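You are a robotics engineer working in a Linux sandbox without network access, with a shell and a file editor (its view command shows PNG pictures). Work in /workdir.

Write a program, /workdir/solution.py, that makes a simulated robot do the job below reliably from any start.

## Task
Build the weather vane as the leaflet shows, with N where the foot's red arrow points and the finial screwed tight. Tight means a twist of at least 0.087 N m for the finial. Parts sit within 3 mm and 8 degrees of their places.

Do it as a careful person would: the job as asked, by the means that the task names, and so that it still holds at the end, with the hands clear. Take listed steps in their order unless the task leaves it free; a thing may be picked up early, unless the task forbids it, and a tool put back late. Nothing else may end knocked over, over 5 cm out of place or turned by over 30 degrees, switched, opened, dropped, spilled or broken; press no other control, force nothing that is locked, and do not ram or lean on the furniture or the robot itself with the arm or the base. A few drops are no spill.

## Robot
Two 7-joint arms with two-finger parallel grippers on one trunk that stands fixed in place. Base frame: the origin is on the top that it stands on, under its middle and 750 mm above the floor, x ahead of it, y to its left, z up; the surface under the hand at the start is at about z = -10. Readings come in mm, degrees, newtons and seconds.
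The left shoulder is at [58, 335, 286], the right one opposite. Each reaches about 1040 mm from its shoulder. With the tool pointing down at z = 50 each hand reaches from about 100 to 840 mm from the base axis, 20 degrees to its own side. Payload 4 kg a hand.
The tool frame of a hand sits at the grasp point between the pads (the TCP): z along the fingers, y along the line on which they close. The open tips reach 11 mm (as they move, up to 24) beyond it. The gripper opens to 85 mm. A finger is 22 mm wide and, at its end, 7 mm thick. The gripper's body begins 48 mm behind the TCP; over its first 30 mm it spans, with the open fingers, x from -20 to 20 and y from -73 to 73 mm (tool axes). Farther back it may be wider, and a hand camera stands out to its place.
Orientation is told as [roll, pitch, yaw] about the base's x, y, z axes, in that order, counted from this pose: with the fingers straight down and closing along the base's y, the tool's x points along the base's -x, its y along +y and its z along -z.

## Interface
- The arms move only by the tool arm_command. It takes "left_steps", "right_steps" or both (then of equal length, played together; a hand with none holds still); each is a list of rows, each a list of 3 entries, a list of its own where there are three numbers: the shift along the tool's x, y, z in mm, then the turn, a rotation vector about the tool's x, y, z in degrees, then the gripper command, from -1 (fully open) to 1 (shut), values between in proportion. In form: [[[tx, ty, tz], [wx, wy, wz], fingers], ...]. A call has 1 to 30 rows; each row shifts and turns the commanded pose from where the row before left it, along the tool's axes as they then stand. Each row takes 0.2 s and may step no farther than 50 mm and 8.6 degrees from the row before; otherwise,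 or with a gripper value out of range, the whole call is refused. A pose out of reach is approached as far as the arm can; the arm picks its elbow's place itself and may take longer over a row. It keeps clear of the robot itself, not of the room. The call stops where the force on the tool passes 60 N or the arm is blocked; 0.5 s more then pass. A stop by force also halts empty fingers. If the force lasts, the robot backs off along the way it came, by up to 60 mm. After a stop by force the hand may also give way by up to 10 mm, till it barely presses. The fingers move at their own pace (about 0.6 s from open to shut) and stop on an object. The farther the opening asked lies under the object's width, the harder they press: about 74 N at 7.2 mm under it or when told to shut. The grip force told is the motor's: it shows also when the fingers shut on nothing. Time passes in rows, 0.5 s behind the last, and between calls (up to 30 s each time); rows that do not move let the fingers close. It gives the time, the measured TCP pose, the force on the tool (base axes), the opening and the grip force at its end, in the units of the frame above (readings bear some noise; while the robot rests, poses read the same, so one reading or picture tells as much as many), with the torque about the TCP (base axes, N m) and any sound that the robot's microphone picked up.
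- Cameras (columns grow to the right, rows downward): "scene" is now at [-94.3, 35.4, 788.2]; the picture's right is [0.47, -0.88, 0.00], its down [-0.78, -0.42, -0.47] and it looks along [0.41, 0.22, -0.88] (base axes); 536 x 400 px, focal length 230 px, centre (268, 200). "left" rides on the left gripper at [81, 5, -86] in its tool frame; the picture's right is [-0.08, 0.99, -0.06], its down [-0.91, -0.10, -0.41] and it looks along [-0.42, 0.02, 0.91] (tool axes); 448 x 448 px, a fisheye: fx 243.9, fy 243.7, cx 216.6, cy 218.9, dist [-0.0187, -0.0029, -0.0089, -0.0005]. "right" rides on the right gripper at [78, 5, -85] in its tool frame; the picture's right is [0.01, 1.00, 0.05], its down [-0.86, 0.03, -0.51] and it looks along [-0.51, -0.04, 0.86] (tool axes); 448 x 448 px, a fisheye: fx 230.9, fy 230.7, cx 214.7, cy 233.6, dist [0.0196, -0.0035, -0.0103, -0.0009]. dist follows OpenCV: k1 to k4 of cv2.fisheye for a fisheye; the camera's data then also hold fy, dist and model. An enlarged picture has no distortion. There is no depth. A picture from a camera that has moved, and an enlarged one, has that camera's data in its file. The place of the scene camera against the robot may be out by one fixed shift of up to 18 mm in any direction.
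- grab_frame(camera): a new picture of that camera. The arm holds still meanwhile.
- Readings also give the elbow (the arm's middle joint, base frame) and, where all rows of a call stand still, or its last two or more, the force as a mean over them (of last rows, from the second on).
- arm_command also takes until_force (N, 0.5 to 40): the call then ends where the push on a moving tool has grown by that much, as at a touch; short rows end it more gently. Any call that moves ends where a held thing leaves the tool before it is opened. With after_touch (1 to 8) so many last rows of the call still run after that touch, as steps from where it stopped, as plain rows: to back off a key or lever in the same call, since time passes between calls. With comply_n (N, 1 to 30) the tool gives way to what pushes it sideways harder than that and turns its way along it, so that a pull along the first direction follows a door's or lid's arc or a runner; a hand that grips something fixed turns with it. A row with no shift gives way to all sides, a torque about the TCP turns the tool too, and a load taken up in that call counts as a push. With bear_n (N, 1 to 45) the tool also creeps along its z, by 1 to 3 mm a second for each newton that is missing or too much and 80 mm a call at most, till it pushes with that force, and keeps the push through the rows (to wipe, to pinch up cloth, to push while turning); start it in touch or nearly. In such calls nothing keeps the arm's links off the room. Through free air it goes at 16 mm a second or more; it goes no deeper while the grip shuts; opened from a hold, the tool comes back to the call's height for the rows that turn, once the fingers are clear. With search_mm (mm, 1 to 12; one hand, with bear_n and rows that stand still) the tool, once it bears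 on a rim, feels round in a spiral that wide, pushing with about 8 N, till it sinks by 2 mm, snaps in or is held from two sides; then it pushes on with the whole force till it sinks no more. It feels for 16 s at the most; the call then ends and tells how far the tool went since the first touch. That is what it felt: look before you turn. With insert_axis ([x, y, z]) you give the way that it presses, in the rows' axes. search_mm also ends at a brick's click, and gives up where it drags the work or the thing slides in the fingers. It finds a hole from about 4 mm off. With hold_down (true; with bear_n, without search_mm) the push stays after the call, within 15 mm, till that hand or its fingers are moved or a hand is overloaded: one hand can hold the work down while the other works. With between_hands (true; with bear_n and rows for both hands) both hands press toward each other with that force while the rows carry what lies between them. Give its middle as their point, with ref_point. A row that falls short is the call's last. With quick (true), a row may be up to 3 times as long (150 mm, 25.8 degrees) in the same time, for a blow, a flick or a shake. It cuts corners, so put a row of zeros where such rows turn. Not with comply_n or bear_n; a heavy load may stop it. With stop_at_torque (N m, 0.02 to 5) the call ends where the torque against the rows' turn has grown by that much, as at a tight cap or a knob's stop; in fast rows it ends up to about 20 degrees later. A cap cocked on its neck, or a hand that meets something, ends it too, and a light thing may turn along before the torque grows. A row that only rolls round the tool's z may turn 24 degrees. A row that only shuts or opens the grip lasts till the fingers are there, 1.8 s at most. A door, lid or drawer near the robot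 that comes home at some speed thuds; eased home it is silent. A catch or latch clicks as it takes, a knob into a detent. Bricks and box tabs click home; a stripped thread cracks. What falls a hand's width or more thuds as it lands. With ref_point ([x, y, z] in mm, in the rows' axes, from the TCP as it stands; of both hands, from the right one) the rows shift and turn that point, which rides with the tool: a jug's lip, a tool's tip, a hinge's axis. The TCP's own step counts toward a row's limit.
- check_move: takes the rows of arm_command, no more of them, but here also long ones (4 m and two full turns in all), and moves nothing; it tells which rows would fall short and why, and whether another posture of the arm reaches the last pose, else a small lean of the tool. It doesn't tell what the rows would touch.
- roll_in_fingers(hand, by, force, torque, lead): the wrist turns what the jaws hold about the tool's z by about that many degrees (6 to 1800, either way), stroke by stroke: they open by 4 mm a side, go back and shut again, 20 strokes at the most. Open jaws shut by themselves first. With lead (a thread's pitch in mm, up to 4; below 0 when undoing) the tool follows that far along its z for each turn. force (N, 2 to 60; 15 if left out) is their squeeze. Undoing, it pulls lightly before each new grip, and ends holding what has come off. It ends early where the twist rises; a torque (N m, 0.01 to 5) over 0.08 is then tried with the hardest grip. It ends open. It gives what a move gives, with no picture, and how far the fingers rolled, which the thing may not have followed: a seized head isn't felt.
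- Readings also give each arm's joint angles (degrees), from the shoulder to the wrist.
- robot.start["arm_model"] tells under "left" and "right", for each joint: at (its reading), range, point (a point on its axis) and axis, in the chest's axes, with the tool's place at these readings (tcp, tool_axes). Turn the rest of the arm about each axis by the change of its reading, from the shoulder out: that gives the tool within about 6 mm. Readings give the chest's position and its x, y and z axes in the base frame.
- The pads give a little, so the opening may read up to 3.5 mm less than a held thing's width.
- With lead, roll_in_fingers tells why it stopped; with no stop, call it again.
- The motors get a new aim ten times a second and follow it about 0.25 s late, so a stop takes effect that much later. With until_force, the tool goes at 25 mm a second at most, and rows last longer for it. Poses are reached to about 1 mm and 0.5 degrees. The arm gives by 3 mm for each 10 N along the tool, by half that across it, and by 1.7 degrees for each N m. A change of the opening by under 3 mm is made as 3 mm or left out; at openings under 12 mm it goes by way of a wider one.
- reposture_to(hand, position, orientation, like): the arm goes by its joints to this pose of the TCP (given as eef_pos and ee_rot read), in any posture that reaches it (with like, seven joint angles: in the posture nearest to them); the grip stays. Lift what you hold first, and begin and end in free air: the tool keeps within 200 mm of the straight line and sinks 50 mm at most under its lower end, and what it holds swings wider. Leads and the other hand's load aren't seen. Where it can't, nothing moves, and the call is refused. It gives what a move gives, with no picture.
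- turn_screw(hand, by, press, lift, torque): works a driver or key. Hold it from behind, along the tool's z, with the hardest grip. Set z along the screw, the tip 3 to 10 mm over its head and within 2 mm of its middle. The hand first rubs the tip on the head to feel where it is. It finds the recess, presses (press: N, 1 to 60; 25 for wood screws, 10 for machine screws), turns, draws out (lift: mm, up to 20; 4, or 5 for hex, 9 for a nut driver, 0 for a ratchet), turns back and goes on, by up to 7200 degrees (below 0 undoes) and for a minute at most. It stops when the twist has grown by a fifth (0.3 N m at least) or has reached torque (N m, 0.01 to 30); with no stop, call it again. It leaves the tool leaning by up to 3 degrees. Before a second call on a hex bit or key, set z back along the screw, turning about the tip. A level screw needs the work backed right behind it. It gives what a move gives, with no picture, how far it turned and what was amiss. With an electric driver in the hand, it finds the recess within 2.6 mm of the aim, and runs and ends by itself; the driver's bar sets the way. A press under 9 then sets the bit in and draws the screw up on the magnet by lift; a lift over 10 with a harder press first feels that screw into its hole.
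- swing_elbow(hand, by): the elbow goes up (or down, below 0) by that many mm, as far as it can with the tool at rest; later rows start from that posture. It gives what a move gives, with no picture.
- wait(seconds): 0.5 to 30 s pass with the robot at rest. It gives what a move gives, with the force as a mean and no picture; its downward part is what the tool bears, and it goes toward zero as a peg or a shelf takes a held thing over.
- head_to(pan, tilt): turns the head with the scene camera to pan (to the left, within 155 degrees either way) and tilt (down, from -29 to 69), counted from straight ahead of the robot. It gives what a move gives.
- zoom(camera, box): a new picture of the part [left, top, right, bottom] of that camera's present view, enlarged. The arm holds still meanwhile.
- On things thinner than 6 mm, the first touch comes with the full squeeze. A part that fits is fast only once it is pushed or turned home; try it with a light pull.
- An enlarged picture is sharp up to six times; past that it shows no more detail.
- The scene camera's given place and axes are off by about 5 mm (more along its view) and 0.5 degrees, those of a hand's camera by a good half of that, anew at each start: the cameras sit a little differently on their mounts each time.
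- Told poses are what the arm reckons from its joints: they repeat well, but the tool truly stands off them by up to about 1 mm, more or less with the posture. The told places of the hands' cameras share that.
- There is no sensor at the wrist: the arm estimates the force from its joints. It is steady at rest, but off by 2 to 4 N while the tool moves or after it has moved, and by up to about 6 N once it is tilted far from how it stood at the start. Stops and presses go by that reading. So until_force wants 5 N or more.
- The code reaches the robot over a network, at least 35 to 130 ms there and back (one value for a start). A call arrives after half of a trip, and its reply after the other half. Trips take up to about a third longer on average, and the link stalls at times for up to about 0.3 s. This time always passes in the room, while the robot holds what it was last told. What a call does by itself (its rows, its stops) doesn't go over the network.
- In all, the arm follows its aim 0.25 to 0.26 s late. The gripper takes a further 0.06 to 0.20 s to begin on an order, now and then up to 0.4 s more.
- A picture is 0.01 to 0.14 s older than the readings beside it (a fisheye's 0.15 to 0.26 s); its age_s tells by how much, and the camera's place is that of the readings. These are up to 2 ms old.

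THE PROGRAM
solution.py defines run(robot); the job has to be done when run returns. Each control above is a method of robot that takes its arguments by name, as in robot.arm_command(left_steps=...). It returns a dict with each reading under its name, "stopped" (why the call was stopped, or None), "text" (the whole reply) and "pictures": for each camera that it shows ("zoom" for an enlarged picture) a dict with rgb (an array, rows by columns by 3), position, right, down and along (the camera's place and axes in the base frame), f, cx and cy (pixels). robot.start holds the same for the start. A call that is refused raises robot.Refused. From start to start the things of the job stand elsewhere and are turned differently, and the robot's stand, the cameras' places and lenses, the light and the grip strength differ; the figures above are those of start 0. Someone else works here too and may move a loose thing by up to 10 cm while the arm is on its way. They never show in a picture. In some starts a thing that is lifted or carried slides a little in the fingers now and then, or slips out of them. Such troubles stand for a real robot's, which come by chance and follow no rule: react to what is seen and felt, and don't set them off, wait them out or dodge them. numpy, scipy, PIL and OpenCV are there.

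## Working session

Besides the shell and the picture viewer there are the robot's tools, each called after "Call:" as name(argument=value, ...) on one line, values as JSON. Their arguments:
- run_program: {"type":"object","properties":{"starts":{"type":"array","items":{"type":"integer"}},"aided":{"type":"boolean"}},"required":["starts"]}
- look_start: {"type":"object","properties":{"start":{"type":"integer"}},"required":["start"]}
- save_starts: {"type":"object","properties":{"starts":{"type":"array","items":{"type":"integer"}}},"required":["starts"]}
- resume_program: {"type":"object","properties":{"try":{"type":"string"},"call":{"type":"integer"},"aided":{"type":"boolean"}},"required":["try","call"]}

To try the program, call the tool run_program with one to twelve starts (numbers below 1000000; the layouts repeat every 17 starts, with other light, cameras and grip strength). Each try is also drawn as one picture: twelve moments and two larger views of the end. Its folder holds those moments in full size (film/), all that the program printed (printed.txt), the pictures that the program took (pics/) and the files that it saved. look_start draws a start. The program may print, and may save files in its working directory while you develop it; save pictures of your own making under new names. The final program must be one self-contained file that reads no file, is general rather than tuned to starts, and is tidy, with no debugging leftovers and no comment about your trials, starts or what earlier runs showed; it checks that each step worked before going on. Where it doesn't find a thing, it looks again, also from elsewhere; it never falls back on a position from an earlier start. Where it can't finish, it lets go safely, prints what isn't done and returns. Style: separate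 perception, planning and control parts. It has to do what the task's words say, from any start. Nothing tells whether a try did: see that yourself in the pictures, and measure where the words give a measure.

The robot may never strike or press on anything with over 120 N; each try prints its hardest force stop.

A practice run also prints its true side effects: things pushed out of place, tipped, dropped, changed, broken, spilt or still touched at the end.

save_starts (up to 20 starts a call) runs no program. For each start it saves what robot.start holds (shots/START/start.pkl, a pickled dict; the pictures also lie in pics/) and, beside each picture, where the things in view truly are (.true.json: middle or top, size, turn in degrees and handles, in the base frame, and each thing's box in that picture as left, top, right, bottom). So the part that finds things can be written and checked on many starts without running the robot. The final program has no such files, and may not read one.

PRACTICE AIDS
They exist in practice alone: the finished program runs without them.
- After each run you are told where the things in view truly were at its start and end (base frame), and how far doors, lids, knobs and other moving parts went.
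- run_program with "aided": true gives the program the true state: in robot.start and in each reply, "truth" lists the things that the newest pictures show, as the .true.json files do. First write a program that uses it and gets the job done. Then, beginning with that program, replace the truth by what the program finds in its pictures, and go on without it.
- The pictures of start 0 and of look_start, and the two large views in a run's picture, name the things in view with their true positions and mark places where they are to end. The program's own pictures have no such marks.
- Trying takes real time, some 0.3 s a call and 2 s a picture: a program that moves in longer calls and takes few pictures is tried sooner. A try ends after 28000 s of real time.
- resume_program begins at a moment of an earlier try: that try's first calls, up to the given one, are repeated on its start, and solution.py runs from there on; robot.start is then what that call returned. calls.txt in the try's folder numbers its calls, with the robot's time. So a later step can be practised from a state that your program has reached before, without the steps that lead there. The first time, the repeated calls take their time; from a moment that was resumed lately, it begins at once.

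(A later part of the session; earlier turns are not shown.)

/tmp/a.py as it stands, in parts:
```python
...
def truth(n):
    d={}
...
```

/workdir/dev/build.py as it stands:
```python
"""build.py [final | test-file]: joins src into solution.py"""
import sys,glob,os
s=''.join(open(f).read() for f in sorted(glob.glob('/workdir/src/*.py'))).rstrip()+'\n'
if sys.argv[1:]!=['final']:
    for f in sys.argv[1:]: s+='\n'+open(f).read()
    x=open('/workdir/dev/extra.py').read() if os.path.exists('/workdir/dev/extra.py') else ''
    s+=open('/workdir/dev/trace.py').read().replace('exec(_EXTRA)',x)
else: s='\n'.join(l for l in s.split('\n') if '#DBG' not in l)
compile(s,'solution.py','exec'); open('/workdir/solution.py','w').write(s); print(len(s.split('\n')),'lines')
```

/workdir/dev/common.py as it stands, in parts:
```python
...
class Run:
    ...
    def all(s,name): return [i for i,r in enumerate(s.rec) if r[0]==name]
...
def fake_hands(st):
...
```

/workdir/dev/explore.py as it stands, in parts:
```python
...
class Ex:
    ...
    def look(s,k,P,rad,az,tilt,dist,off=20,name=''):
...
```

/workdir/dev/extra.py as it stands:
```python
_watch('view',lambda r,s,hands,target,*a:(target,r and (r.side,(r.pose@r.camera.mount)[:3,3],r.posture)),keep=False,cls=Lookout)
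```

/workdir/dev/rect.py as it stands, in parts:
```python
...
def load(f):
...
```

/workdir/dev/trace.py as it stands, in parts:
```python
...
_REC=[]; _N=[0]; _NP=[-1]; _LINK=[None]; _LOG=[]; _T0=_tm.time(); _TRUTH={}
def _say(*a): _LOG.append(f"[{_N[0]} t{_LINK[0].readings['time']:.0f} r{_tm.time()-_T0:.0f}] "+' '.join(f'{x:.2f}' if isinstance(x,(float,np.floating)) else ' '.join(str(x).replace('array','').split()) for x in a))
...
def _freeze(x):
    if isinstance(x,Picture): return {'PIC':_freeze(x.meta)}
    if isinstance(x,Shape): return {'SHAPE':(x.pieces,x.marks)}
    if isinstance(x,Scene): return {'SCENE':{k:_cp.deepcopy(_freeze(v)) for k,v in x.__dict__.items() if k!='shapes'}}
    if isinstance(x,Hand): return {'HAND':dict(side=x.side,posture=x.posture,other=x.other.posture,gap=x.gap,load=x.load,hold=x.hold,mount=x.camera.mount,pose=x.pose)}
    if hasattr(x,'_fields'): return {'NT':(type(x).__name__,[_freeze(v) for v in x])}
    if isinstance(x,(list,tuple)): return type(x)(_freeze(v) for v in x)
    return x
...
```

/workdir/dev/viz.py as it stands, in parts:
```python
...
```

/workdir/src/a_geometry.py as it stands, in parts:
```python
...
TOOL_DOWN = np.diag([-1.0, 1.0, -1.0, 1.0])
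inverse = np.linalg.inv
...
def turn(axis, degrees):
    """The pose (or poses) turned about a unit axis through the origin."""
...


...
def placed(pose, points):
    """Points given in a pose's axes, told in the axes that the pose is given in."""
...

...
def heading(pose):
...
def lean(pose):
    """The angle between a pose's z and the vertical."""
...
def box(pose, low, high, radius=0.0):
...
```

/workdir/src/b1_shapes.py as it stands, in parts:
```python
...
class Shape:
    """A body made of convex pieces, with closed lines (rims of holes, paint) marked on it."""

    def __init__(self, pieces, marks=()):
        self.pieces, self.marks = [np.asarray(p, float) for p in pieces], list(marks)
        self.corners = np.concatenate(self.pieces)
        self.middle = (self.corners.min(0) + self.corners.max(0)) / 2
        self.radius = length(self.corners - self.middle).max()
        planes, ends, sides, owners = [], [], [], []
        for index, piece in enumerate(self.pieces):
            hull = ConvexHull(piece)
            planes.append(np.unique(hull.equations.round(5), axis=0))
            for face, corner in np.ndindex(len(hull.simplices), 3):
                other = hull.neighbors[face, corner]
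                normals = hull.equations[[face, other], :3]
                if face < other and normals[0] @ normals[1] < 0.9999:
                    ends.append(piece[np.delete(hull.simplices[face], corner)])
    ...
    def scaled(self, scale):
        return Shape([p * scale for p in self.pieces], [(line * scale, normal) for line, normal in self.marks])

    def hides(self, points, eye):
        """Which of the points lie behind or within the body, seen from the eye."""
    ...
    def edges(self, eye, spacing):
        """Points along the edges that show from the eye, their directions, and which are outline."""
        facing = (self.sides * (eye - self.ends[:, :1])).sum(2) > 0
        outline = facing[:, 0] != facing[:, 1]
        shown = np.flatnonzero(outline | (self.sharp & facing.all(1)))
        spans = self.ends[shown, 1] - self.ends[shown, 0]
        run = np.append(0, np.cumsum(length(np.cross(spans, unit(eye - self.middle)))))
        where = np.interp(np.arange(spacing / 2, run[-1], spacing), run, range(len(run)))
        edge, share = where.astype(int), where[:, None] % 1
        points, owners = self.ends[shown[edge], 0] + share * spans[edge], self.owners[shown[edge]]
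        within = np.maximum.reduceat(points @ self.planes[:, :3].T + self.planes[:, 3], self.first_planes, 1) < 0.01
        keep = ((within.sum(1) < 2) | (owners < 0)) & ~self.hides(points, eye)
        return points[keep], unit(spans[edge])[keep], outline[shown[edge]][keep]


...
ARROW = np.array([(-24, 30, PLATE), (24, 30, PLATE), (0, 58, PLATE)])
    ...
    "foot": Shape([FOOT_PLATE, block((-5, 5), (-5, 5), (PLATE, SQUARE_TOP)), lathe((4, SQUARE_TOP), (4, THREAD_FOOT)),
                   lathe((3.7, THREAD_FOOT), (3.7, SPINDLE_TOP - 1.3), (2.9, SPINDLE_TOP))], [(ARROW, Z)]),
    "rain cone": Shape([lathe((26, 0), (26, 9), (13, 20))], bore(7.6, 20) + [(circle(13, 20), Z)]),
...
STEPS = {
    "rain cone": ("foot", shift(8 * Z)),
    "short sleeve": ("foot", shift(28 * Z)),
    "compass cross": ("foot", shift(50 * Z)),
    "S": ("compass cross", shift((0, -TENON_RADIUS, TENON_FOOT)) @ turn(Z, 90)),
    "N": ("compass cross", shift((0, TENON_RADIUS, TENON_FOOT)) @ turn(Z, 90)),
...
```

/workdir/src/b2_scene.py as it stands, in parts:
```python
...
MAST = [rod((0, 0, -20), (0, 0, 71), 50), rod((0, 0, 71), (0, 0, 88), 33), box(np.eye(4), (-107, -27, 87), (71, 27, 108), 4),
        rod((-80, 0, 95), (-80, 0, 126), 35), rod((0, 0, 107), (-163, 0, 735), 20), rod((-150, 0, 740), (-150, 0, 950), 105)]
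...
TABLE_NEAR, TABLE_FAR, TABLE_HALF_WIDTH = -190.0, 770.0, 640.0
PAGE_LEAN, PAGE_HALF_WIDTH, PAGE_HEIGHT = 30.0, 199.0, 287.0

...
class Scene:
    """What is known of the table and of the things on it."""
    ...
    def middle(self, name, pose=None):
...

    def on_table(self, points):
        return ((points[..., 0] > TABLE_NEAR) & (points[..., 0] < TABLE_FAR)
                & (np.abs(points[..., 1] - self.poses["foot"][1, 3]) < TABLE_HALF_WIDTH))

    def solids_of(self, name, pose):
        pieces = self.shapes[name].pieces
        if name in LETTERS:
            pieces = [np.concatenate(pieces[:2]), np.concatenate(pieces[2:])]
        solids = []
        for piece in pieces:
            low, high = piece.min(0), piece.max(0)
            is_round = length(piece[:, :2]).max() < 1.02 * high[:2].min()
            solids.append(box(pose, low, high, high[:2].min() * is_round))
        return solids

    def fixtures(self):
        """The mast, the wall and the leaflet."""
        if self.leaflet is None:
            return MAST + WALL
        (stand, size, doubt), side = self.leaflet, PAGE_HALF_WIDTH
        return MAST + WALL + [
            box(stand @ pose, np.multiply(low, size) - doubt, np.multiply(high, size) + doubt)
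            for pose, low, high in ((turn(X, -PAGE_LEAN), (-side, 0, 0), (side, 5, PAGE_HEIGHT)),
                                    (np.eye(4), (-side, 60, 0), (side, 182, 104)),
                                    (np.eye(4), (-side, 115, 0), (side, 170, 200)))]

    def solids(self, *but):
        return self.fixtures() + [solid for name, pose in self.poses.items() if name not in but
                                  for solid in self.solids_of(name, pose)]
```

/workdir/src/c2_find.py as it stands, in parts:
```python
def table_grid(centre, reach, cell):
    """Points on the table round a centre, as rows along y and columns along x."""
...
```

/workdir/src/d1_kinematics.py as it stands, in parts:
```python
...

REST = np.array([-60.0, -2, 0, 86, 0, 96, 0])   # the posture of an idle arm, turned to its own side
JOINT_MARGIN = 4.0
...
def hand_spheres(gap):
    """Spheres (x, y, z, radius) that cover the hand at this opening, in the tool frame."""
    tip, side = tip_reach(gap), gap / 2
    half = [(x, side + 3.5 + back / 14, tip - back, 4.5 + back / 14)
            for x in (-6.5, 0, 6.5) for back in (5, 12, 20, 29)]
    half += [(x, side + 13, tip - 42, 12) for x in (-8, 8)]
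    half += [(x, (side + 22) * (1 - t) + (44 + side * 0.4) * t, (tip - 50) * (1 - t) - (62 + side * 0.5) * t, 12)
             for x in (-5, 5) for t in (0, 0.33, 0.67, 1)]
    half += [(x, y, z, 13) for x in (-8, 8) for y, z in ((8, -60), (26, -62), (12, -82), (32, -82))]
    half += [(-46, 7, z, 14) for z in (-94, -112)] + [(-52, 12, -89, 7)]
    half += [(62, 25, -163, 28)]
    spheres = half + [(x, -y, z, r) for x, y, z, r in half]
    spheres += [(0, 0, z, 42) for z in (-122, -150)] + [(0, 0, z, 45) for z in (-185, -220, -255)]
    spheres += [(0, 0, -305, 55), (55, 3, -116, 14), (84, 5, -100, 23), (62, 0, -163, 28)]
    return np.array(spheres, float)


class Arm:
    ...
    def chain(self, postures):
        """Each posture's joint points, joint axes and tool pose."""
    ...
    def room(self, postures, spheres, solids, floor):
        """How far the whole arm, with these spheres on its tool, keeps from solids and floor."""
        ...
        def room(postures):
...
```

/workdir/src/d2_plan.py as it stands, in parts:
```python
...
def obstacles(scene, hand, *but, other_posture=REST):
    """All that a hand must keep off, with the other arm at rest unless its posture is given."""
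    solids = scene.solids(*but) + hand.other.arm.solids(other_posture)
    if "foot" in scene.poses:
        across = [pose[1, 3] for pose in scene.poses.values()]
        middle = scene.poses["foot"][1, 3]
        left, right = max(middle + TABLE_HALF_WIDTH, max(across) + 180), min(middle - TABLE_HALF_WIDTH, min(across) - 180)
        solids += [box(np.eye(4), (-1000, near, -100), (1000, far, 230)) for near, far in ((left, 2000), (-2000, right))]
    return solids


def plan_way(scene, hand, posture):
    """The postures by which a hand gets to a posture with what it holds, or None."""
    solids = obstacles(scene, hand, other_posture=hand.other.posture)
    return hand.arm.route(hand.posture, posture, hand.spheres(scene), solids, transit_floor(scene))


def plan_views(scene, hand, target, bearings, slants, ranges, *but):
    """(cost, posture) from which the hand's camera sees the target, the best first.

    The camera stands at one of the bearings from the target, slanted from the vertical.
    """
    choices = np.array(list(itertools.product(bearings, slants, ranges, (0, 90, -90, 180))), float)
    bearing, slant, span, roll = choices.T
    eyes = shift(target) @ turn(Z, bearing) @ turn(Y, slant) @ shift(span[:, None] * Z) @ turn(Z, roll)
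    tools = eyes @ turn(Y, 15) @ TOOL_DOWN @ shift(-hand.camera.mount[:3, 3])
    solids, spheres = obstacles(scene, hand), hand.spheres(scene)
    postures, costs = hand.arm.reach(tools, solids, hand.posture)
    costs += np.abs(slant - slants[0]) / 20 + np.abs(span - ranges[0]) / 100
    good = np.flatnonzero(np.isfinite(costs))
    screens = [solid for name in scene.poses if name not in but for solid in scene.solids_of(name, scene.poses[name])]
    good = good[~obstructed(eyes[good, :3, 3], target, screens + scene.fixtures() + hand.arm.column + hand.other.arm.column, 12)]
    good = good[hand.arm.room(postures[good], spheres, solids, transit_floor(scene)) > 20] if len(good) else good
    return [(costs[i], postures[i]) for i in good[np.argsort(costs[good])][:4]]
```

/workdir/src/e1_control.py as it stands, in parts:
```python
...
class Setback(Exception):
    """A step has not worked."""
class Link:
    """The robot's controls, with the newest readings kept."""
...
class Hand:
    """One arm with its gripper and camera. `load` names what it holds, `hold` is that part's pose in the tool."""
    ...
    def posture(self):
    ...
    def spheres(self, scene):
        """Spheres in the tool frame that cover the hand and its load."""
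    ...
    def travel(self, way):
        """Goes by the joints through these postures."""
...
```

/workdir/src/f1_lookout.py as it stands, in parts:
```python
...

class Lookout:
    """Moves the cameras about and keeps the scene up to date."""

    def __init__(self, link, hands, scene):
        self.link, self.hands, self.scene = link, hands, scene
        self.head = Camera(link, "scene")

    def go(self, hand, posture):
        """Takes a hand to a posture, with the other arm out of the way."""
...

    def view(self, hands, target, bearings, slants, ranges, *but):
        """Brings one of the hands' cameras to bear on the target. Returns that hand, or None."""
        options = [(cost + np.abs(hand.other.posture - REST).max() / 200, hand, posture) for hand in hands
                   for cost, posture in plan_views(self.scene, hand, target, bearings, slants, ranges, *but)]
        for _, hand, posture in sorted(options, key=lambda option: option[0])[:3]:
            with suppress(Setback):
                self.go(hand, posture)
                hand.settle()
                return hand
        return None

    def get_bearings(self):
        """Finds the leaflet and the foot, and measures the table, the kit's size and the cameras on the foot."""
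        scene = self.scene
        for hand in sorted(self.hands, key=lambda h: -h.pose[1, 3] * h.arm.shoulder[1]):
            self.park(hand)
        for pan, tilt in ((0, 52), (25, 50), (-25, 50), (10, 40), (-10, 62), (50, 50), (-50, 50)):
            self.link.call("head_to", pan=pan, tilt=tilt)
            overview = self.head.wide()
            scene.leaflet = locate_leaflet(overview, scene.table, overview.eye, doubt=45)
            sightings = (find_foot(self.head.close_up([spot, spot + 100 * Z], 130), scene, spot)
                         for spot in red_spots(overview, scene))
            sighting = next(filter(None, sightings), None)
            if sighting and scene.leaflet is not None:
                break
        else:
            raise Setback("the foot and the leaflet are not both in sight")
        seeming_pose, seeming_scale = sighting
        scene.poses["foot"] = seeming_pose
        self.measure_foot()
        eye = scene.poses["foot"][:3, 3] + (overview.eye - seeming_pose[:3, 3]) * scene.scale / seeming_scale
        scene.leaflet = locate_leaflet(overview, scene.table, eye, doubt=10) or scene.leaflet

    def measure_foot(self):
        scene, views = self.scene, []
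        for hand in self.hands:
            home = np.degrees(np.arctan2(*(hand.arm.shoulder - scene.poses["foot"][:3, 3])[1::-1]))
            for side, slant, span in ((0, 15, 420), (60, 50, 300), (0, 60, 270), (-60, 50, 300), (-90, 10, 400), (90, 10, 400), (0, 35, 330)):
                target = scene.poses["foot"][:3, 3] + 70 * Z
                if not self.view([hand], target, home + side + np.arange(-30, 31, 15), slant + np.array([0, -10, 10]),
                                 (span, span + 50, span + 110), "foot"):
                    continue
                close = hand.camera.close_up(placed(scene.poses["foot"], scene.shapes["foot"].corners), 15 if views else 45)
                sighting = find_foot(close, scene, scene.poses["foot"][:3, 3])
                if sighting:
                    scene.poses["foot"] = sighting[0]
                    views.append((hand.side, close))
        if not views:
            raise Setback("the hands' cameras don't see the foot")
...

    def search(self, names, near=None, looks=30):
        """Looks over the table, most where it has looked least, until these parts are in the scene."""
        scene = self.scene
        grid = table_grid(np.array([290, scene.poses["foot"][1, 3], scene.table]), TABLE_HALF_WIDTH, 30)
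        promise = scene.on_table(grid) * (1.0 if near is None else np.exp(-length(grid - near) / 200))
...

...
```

```bash
cd /workdir && cat > /tmp/b.py <<'E'
exec(open('/tmp/a.py').read().split('for n,d in')[0])
for f in('views5','views5b'):
    try:
        v=pickle.load(open(f'dev/{f}.pkl','rb'))
    except Exception as e: print(e); continue
    print(type(v),len(v),type(v[0]),[type(x) for x in v[0]] if isinstance(v[0],(list,tuple)) else v[0].keys())
print(truth(5))
E
python3 /tmp/b.py; sed -n 1,30p dev/bundle.py | cut -c1-220
```

```text
<class 'tuple'> 2 <class 'list'> [<class 'dict'>, <class 'dict'>, <class 'dict'>, <class 'dict'>, <class 'dict'>, <class 'dict'>, <class 'dict'>, <class 'dict'>, <class 'dict'>, <class 'dict'>, <class 'dict'>, <class 'dict'>, <class 'dict'>, <class 'dict'>, <class 'dict'>, <class 'dict'>, <class 'dict'>, <class 'dict'>, <class 'dict'>, <class 'dict'>, <class 'dict'>, <class 'dict'>, <class 'dict'>, <class 'dict'>, <class 'dict'>, <class 'dict'>, <class 'dict'>, <class 'dict'>, <class 'dict'>, <class 'dict'>, <class 'dict'>, <class 'dict'>, <class 'dict'>, <class 'dict'>, <class 'dict'>, <class 'dict'>, <class 'dict'>, <class 'dict'>, <class 'dict'>, <class 'dict'>, <class 'dict'>, <class 'dict'>, <class 'dict'>, <class 'dict'>, <class 'dict'>, <class 'dict'>, <class 'dict'>]
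<class 'tuple'> 2 <class 'list'> [<class 'dict'>, <class 'dict'>, <class 'dict'>, <class 'dict'>, <class 'dict'>, <class 'dict'>, <class 'dict'>, <class 'dict'>, <class 'dict'>, <class 'dict'>, <class 'dict'>, <class 'dict'>, <class 'dict'>, <class 'dict'>, <class 'dict'>, <class 'dict'>, <class 'dict'>, <class 'dict'>, <class 'dict'>, <class 'dict'>, <class 'dict'>, <class 'dict'>, <class 'dict'>, <class 'dict'>, <class 'dict'>, <class 'dict'>, <class 'dict'>, <class 'dict'>, <class 'dict'>, <class 'dict'>, <class 'dict'>, <class 'dict'>, <class 'dict'>, <class 'dict'>, <class 'dict'>, <class 'dict'>, <class 'dict'>, <class 'dict'>, <class 'dict'>, <class 'dict'>, <class 'dict'>, <class 'dict'>, <class 'dict'>, <class 'dict'>, <class 'dict'>, <class 'dict'>, <class 'dict'>, <class 'dict'>, <class 'dict'>, <class 'dict'>, <class 'dict'>, <class 'dict'>, <class 'dict'>, <class 'dict'>, <class 'dict'>]
(-10.0, 1.0717896865520726, 1.0675675675675675)
import sys; sys.path.insert(0,'/workdir/dev')
from common import *
La,T=pickle.load(open('dev/views5.pkl','rb')); Lb,_=pickle.load(open('dev/views5b.pkl','rb')); k=1.069
P=dict(bx=14.5,by=9,bz=13,cx=16,cy=10,cz=16.5,th=8,
 plate=6,pw=60,pb=1,sq=4.5,sqtop=72,top=196,rod=4,a0=26,a1=54,aw=19,
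 hub=13,hubz=26,aw2=6,az0=0,az1=10,e0=71,e1=99,ew=10,ez1=10,t0=78,t1=92,tw=3.5,tz=21,hole=7,
 cr=26,ch=8.5,cr2=13,cH=20,cb=8,
 f1=15,f2=16,fr2=13,fn=7,fz3=19,fr4=9.7,fz4=24,fr5=9.2,fz5=28,fr6=1.3,fb=4.5,
 r1=.8,rb=5.3,s1=.8,sb=8.3,l1=.8,lb=5.3,bb=5.3,hz=26,rz0=8,rz1=16,ax=70,at=10,ax1=110,ah=26)
def build(n,P):
    g=type('P',(),P)
    if n in 'NESW':
        st=SHAPES[n].pieces[2:]
        return Shape([block((-g.bx,g.bx),(-g.by,g.by),(0,g.bz)),block((-g.cx,g.cx),(-g.cy,g.cy),(g.bz,g.cz))]+[np.column_stack([s[:,0],np.sign(s[:,1])*g.th/2,s[:,2]]) for s in st])
    if n=='foot':
        w=g.pw-g.pb
        return Shape([np.concatenate([block((-g.pw,g.pw),(-g.pw,g.pw),(0,g.plate-g.pb)),block((-w,w),(-w,w),(g.plate,))]),block((-g.sq,g.sq),(-g.sq,g.sq),(g.plate,g.sqtop)),lathe((g.rod,g.sqtop),(g.rod,g.top-1),(g.rod-1,
    if n=='compass cross':
        return Shape([block((-g.hub,g.hub),(-g.hub,g.hub),(0,g.hubz))]+fourfold(block((g.hub,g.e0),(-g.aw2,g.aw2),(g.az0,g.az1)),block((g.e0,g.e1),(-g.ew,g.ew),(g.az0,g.ez1)),
          np.concatenate([block((g.t0,g.t1),(-g.tw,g.tw),(g.ez1,g.tz-1)),block((g.t0+1,g.t1-1),(1-g.tw,g.tw-1),(g.tz,))])),bore(g.hole,g.hubz,4))
    if n=='rain cone': return Shape([lathe((g.cr,0),(g.cr,g.ch),(g.cr2,g.cH))],bore(g.cb,g.cH))
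    if n=='finial': return Shape([lathe((13,0),(14,1),(14,g.f1),(g.fr2,g.f2),(g.fn,g.fz3)),lathe((g.fn,g.fz3),(g.fr4,g.fz4),(g.fr5,g.fz5),(g.fr6,42))],[(circle(g.fb,0),-Z)])
    if n=='bearing ring': return Shape([tube(14,10,g.r1)],bore(g.rb,10))
    if n=='short sleeve': return Shape([tube(13,22,g.s1)],bore(g.sb,22))
    if n=='long sleeve': return Shape([tube(9,40,g.l1)],bore(g.lb,40))
    if n=='copper ball': return Shape(SHAPES[n].pieces,bore(g.bb,30))
    if n=='fish vane': return Shape([tube(11,g.hz,.8),block((-30,g.ax),(-4,4),(g.rz0,g.rz1)),slab([(g.ax,0),(g.ax,g.ah),(g.ax1,g.ah/2)],g.at)]+SHAPES[n].pieces[3:],bore(5.3,g.hz))
V=[]
for l in La[:42]:
    n=' '.join(l['name'].split()[:-1]) or 'foot'; V.append((n[0].upper() if 'letter' in n else n,l))
```

```bash
cd /workdir && cat > /tmp/e.py <<'E'
import sys; sys.path.insert(0,'dev'); from ed import *
# shapes
sub('b1','''    """A body made of convex pieces, with closed lines (rims of holes, paint) marked on it."""

    def __init__(self, pieces, marks=()):
        self.pieces, self.marks = [np.asarray(p, float) for p in pieces], list(marks)
''','''    """A body made of convex pieces, with closed lines (rims of holes, paint) marked on it.

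    Edges below the height `shade` are lost in the body's own shadow.
    """

    def __init__(self, pieces, marks=(), shade=-1.0):
        self.pieces, self.marks, self.shade = [np.asarray(p, float) for p in pieces], list(marks), shade
''')
sub('b1','''        return Shape([p * scale for p in self.pieces], [(line * scale, normal) for line, normal in self.marks])''',
'''        return Shape([p * scale for p in self.pieces], [(line * scale, n) for line, n in self.marks], self.shade)''')
sub('b1','''& ~self.hides(points, eye)
        return points[keep]''','''& (points[:, 2] > self.shade) & ~self.hides(points, eye)
        return points[keep]''')
sub('b1','[(ARROW, Z)]),','[(ARROW, Z)], 5),')
sub('dev/trace.py','(x.pieces,x.marks)','(x.pieces,x.marks,x.shade)')
# scene
cut('b2','WALL = ','PAGE_LEAN','''# The foot is screwed to the table. In its axes: the table top, the wall with its sill, and the next tables.
TABLE = box(np.eye(4), (-700, -360, -100), (700, 475, 100))
ROOM = [box(np.eye(4), (-2000, 490, -100), (2000, 900, 2000)), box(np.eye(4), (-2000, 420, 440), (2000, 900, 525)),
        box(np.eye(4), (-2000, -1000, -100), (-850, 900, 300)), box(np.eye(4), (850, -1000, -100), (2000, 900, 300))]
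''')
cut('b2','    def on_table','    def solids_of','''    def on_table(self, points, margin=0):
        local = placed(inverse(self.poses["foot"] @ TABLE.pose), points)
        return (np.abs(local) < TABLE.half - margin)[..., :2].all(-1)

''')
cut('b2','    def fixtures','    def solids(','''    def fixtures(self):
        """The mast, the room and the leaflet, as far as they are known."""
        solids = list(MAST)
        if "foot" in self.poses:
            solids += [solid._replace(pose=self.poses["foot"] @ solid.pose) for solid in ROOM]
        if self.leaflet is not None:
            (stand, size, doubt), side = self.leaflet, PAGE_HALF_WIDTH
            solids += [box(stand @ pose, np.multiply(low, size) - doubt, np.multiply(high, size) + doubt)
                       for pose, low, high in ((turn(X, -PAGE_LEAN), (-side, 0, 0), (side, 5, PAGE_HEIGHT)),
                                               (np.eye(4), (-side, 60, 0), (side, 182, 104)),
                                               (np.eye(4), (-side, 115, 0), (side, 170, 200)))]
        return solids

    def vane(self, *but):
        """The solids of the foot and of what is mounted on it."""
        return [solid for name in ["foot"] + self.mounted if name not in but
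                for solid in self.solids_of(name, self.poses[name])]

''')
# kinematics
sub('d1','REST = np.array([-60.0, -2, 0, 86, 0, 96, 0])   # the posture of an idle arm, turned to its own side','REST = np.array([0.0, -25, 0, 42, 0, 100, 0])   # the posture of an idle arm, drawn up over its shoulder')
sub('d1','''    half += [(x, side + 13''','''    half += [(x, side + y, tip - 1, 1) for x in (-10, 10) for y in (1, 6)]
    half += [(x, side + 13''')
cut('d2','    solids = scene.solids(*but) + hand','def plan_way','''    return scene.solids(*but) + hand.other.arm.solids(other_posture)


''')
sub('d2','''def plan_views(scene, hand, target, bearings, slants, ranges, *but):''','''def plan_views(scene, hand, target, bearings, slants, ranges, *but, aside=0):''')
sub('d2','''slanted from the vertical.
''','''slanted from the vertical, and looks
    past it by the angle `aside`.
''')
sub('d2','eyes @ turn(Y, 15) @ TOOL_DOWN','eyes @ turn(X, aside) @ turn(Y, 15) @ TOOL_DOWN')
# lookout
sub('f1','''ranges, *but):
        """Brings''','''ranges, *but, aside=0):
        """Brings''')
sub('f1','ranges, *but)]','ranges, *but, aside=aside)]')
sub('f1','''        for hand in sorted(self.hands, key=lambda h: -h.pose[1, 3] * h.arm.shoulder[1]):
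            self.park(hand)
''','''        for hand in sorted(self.hands, key=lambda h: h.pose[1, 3] * h.arm.shoulder[1]):
            self.lead(hand, np.append(hand.posture[0], REST[1:]))
''')
cut('f1','    def go(','    def view(','''    def lead(self, hand, posture):
        way = plan_way(self.scene, hand, posture)
        if way is None:
            raise Setback(f"the {hand.side} arm has no clear way")
        hand.travel(way)

    def park(self, hand):
        if np.abs(hand.posture - REST).max() > 15:
            self.lead(hand, REST)

    def go(self, hand, posture):
        """Takes a hand to a posture, with the other arm out of the way."""
        self.park(hand.other)
        self.lead(hand, posture)

''')
cut('f1','            for side, slant, span in','                    continue','''            for side, slant, span, aside in FOOT_VIEWS:
                target = scene.poses["foot"][:3, 3] + 90 * Z
                if not self.view([hand], target, home + side + np.arange(-30, 31, 15), slant + np.array([0, -10, 10]),
                                 (span, span + 50, span + 110), "foot", aside=aside):
''')
sub('f1','class Lookout:','''# Views that tell the kit's size apart from the cameras' places: bearing, slant, range and angle aside.
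FOOT_VIEWS = ((0, 15, 400, 0), (60, 55, 230, 0), (60, 40, 350, 28), (0, 65, 230, 0), (0, 35, 300, -28),
              (-60, 55, 230, 0), (-60, 40, 350, -28), (-90, 20, 330, 28), (90, 10, 520, 0))


class Lookout:''')
sub('f1','table_grid(np.array([290, scene.poses["foot"][1, 3], scene.table]), TABLE_HALF_WIDTH, 30)','table_grid(scene.poses["foot"][:3, 3], 810, 30)')
E
python3 /tmp/e.py && cat > dev/t_survey.py <<'E'
def run(robot):
    link=Link(robot); hands=[Hand(link,'left'),Hand(link,'right')]; hands[0].other,hands[1].other=hands[::-1]
    scene=Scene(); look=Lookout(link,hands,scene)
    look.get_bearings(); _say('bearings done')
    look.search(list(STEPS),looks=10)
    for n,p in scene.poses.items(): _say('FOUND',n,scene.middle(n),heading(p),lean(p))
    _REC.append(('scene',(_freeze((scene,hands[0])),{}),None,_N[0]))
    print('missing',[n for n in STEPS if n not in scene.poses])
E
python3 dev/build.py dev/t_survey.py; cat > /tmp/a.py <<'E'
exec(open('dev/common.py').read())
F=pickle.load(open('dev/feet.pkl','rb'))
for l in range(17):
    st=pickle.load(open(f'shots/{l}/start.pkl','rb')); hs=fake_hands(st); sc=Scene(); true=Scene(); true.poses['foot']=F[l]; o=[]
    for h in hs: h.posture=np.array(st[h.side+'_joint angles']); h.pose=h.arm.chain(h.posture[None])[2][0]
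    for h in sorted(hs,key=lambda h: h.pose[1, 3] * h.arm.shoulder[1]):
        q=np.append(h.posture[0],REST[1:]); w=plan_way(sc,h,q)
        W=np.concatenate([np.linspace(a,b,30) for a,b in zip([h.posture]+list(w),list(w)+[REST])])
        r=h.arm.room(W,h.spheres(sc),obstacles(true,h,other_posture=h.other.posture),0); o+=[len(w),r[:-30].min().round(),r[-30:].min().round()]; h.posture=q
    print(l,*o,end=' | ')
print(hs[0].arm.limits, hs[0].arm.chain(REST[None])[2][0][:3,3])
E
python3 /tmp/a.py
```

```text
1307 lines
0 1 40.0 40.0 1 40.0 40.0 | 1 1 40.0 40.0 1 40.0 40.0 | 2 1 40.0 40.0 1 40.0 40.0 | 3 1 40.0 40.0 1 40.0 40.0 | 4 1 40.0 40.0 1 40.0 40.0 | 5 1 40.0 40.0 1 40.0 40.0 | 6 1 40.0 40.0 1 40.0 40.0 | 7 1 40.0 40.0 1 40.0 40.0 | 8 1 40.0 40.0 1 40.0 40.0 | 9 1 40.0 40.0 1 40.0 40.0 | 10 1 40.0 40.0 1 40.0 40.0 | 11 1 40.0 40.0 1 40.0 40.0 | 12 1 40.0 40.0 1 40.0 40.0 | 13 1 40.0 40.0 1 40.0 40.0 | 14 1 40.0 40.0 1 40.0 40.0 | 15 1 40.0 40.0 1 40.0 40.0 | 16 1 40.0 40.0 1 40.0 40.0 | [[-175. -126. -175.    2. -175. -117. -175.]
 [ 175.  126.  175.  145.  175.  117.  175.]] [249.81 328.7  827.23]
```

Call:
run_program(starts=[1,9,8,10])

```text
start 1: the program ran to its end; ended at 28 s after 11 calls; force stops 0; side effects: none; picture: runs/013_start1/film.png
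truly, at the start (base frame, mm): rain cone middle [234.0, 320.0, 6.0], turned 47.0 degrees; short sleeve middle [495.0, 223.0, 7.0], turned -38.0 degrees; compass cross middle [576.0, 352.0, 9.0], turned -114.0 degrees; copper ball middle [670.0, 672.0, 11.0], turned 164.0 degrees; long sleeve middle [450.0, 135.0, 16.0], turned -127.0 degrees; bearing ring middle [543.0, 611.0, 0.0], turned 10.0 degrees; fish vane middle [325.0, 85.0, 19.0], turned 158.0 degrees; north letter middle [225.0, 186.0, 25.0], turned 74.0 degrees; east letter middle [331.0, 358.0, 25.0], turned 50.0 degrees; south letter middle [145.0, 281.0, 25.0], turned -146.0 degrees; west letter middle [84.0, -178.0, 25.0], turned -148.0 degrees; finial middle [102.0, 179.0, 6.0], turned -131.0 degrees; leaflet middle [597.0, -18.0, 128.0], turned -139.0 degrees
truly, at the end (base frame, mm): rain cone middle [234.0, 320.0, 6.0], turned 47.0 degrees; short sleeve middle [495.0, 223.0, 7.0], turned -38.0 degrees; compass cross middle [576.0, 352.0, 9.0], turned -114.0 degrees; copper ball middle [670.0, 672.0, 11.0], turned 164.0 degrees; long sleeve middle [450.0, 135.0, 16.0], turned -127.0 degrees; bearing ring middle [543.0, 611.0, 0.0], turned 10.0 degrees; fish vane middle [325.0, 85.0, 19.0], turned 158.0 degrees; north letter middle [225.0, 186.0, 25.0], turned 74.0 degrees; east letter middle [331.0, 358.0, 25.0], turned 50.0 degrees; south letter middle [145.0, 281.0, 25.0], turned -146.0 degrees; west letter middle [84.0, -178.0, 25.0], turned -148.0 degrees; finial middle [102.0, 179.0, 6.0], turned -131.0 degrees
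CRASH               (span, span + 50, span + 110), "foot", aside=aside):
                     ^^^^^^^^^^^^^^^^^^^^^^^^^^^^^^^^^^^^^^^^^^^^^^^^^^^
  File "solution.py", line 1287, in g
    if show: _say(f'{name}#{len(_REC)-1} {_tm.time()-t:.1f}s',*show(r,*a,**k))
                                                               ~~~~^^^^^^^^^^
TypeError: <lambda>() got an unexpected keyword argument 'aside'

setbacks 0 [11 t28 r18] CRASH Trace

start 9: the program ran to its end; ended at 30 s after 11 calls; force stops 0; side effects: none; picture: runs/013_start9/film.png
truly, at the start (base frame, mm): rain cone middle [410.0, 513.0, 3.0], turned -172.0 degrees; short sleeve middle [-9.0, 240.0, 4.0], turned 147.0 degrees; compass cross middle [336.0, 218.0, 6.0], turned -19.0 degrees; copper ball middle [220.0, 605.0, 8.0], turned -46.0 degrees; long sleeve middle [106.0, 448.0, 13.0], turned -150.0 degrees; bearing ring middle [487.0, 357.0, -2.0], turned 161.0 degrees; fish vane middle [160.0, -16.0, 16.0], turned -142.0 degrees; north letter middle [-153.0, 90.0, 21.0], turned 7.0 degrees; east letter middle [20.0, -168.0, 21.0], turned 2.0 degrees; south letter middle [128.0, -141.0, 21.0], turned 113.0 degrees; west letter middle [310.0, 32.0, 21.0], turned 148.0 degrees; finial middle [-117.0, -162.0, 4.0], turned -111.0 degrees; leaflet middle [531.0, -4.0, 122.0], turned -112.0 degrees
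truly, at the end (base frame, mm): rain cone middle [410.0, 513.0, 3.0], turned -172.0 degrees; short sleeve middle [-9.0, 240.0, 4.0], turned 147.0 degrees; compass cross middle [336.0, 218.0, 6.0], turned -19.0 degrees; copper ball middle [220.0, 605.0, 8.0], turned -46.0 degrees; long sleeve middle [106.0, 448.0, 13.0], turned -150.0 degrees; bearing ring middle [487.0, 357.0, -2.0], turned 161.0 degrees; fish vane middle [160.0, -16.0, 16.0], turned -142.0 degrees; north letter middle [-153.0, 90.0, 21.0], turned 7.0 degrees; east letter middle [20.0, -168.0, 21.0], turned 2.0 degrees; south letter middle [128.0, -141.0, 21.0], turned 113.0 degrees; west letter middle [310.0, 32.0, 21.0], turned 148.0 degrees; finial middle [-117.0, -162.0, 4.0], turned -111.0 degrees
CRASH               (span, span + 50, span + 110), "foot", aside=aside):
                     ^^^^^^^^^^^^^^^^^^^^^^^^^^^^^^^^^^^^^^^^^^^^^^^^^^^
  File "solution.py", line 1287, in g
    if show: _say(f'{name}#{len(_REC)-1} {_tm.time()-t:.1f}s',*show(r,*a,**k))
                                                               ~~~~^^^^^^^^^^
TypeError: <lambda>() got an unexpected keyword argument 'aside'

setbacks 0 [11 t30 r19] CRASH Trace

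start 8: the program ran to its end; ended at 31 s after 11 calls; force stops 0; side effects: none; picture: runs/013_start8/film.png
truly, at the start (base frame, mm): rain cone middle [20.0, 672.0, 2.0], turned -152.0 degrees; short sleeve middle [267.0, 641.0, 3.0], turned -19.0 degrees; compass cross middle [375.0, 463.0, 5.0], turned -14.0 degrees; copper ball middle [370.0, 733.0, 7.0], turned -163.0 degrees; long sleeve middle [213.0, 619.0, 12.0], turned -132.0 degrees; bearing ring middle [233.0, 526.0, -4.0], turned 2.0 degrees; fish vane middle [265.0, -207.0, 15.0], turned 117.0 degrees; north letter middle [97.0, 248.0, 21.0], turned 111.0 degrees; east letter middle [85.0, -14.0, 21.0], turned 34.0 degrees; south letter middle [419.0, 41.0, 21.0], turned -88.0 degrees; west letter middle [42.0, 165.0, 21.0], turned 40.0 degrees; finial middle [333.0, 101.0, 2.0], turned 131.0 degrees; leaflet middle [603.0, 205.0, 132.0], turned -94.0 degrees
truly, at the end (base frame, mm): rain cone middle [20.0, 672.0, 2.0], turned -152.0 degrees; short sleeve middle [267.0, 641.0, 3.0], turned -19.0 degrees; compass cross middle [375.0, 463.0, 5.0], turned -14.0 degrees; copper ball middle [370.0, 733.0, 7.0], turned -163.0 degrees; long sleeve middle [213.0, 619.0, 12.0], turned -132.0 degrees; bearing ring middle [233.0, 526.0, -4.0], turned 2.0 degrees; fish vane middle [265.0, -207.0, 15.0], turned 117.0 degrees; north letter middle [97.0, 248.0, 21.0], turned 111.0 degrees; east letter middle [85.0, -14.0, 21.0], turned 34.0 degrees; south letter middle [419.0, 41.0, 21.0], turned -88.0 degrees; west letter middle [42.0, 165.0, 21.0], turned 40.0 degrees; finial middle [333.0, 101.0, 2.0], turned 131.0 degrees
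CRASH               (span, span + 50, span + 110), "foot", aside=aside):
                     ^^^^^^^^^^^^^^^^^^^^^^^^^^^^^^^^^^^^^^^^^^^^^^^^^^^
  File "solution.py", line 1287, in g
    if show: _say(f'{name}#{len(_REC)-1} {_tm.time()-t:.1f}s',*show(r,*a,**k))
                                                               ~~~~^^^^^^^^^^
TypeError: <lambda>() got an unexpected keyword argument 'aside'

setbacks 0 [11 t31 r20] CRASH Trace

start 10: the program ran to its end; ended at 28 s after 11 calls; force stops 0; side effects: none; picture: runs/013_start10/film.png
truly, at the start (base frame, mm): rain cone middle [449.0, -148.0, 2.0], turned -98.0 degrees; short sleeve middle [144.0, 302.0, 3.0], turned 154.0 degrees; compass cross middle [251.0, 10.0, 5.0], turned 6.0 degrees; copper ball middle [17.0, 145.0, 7.0], turned 62.0 degrees; long sleeve middle [-33.0, 185.0, 12.0], turned -147.0 degrees; bearing ring middle [-122.0, 64.0, -3.0], turned -122.0 degrees; fish vane middle [622.0, -450.0, 15.0], turned -79.0 degrees; north letter middle [404.0, -250.0, 20.0], turned -172.0 degrees; east letter middle [205.0, -269.0, 20.0], turned -114.0 degrees; south letter middle [520.0, -507.0, 20.0], turned -88.0 degrees; west letter middle [461.0, -364.0, 20.0], turned 11.0 degrees; finial middle [459.0, -649.0, 3.0], turned -71.0 degrees; leaflet middle [571.0, 22.0, 128.0], turned -49.0 degrees
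truly, at the end (base frame, mm): rain cone middle [449.0, -148.0, 2.0], turned -98.0 degrees; short sleeve middle [144.0, 302.0, 3.0], turned 154.0 degrees; compass cross middle [251.0, 10.0, 5.0], turned 6.0 degrees; copper ball middle [17.0, 145.0, 7.0], turned 62.0 degrees; long sleeve middle [-33.0, 185.0, 12.0], turned -147.0 degrees; bearing ring middle [-122.0, 64.0, -3.0], turned -122.0 degrees; fish vane middle [622.0, -450.0, 15.0], turned -79.0 degrees; north letter middle [404.0, -250.0, 20.0], turned -172.0 degrees; east letter middle [205.0, -269.0, 20.0], turned -114.0 degrees; south letter middle [520.0, -507.0, 20.0], turned -88.0 degrees; west letter middle [461.0, -364.0, 20.0], turned 11.0 degrees; finial middle [459.0, -649.0, 3.0], turned -71.0 degrees
CRASH               (span, span + 50, span + 110), "foot", aside=aside):
                     ^^^^^^^^^^^^^^^^^^^^^^^^^^^^^^^^^^^^^^^^^^^^^^^^^^^
  File "solution.py", line 1287, in g
    if show: _say(f'{name}#{len(_REC)-1} {_tm.time()-t:.1f}s',*show(r,*a,**k))
                                                               ~~~~^^^^^^^^^^
TypeError: <lambda>() got an unexpected keyword argument 'aside'

setbacks 0 [11 t28 r18] CRASH Trace
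```

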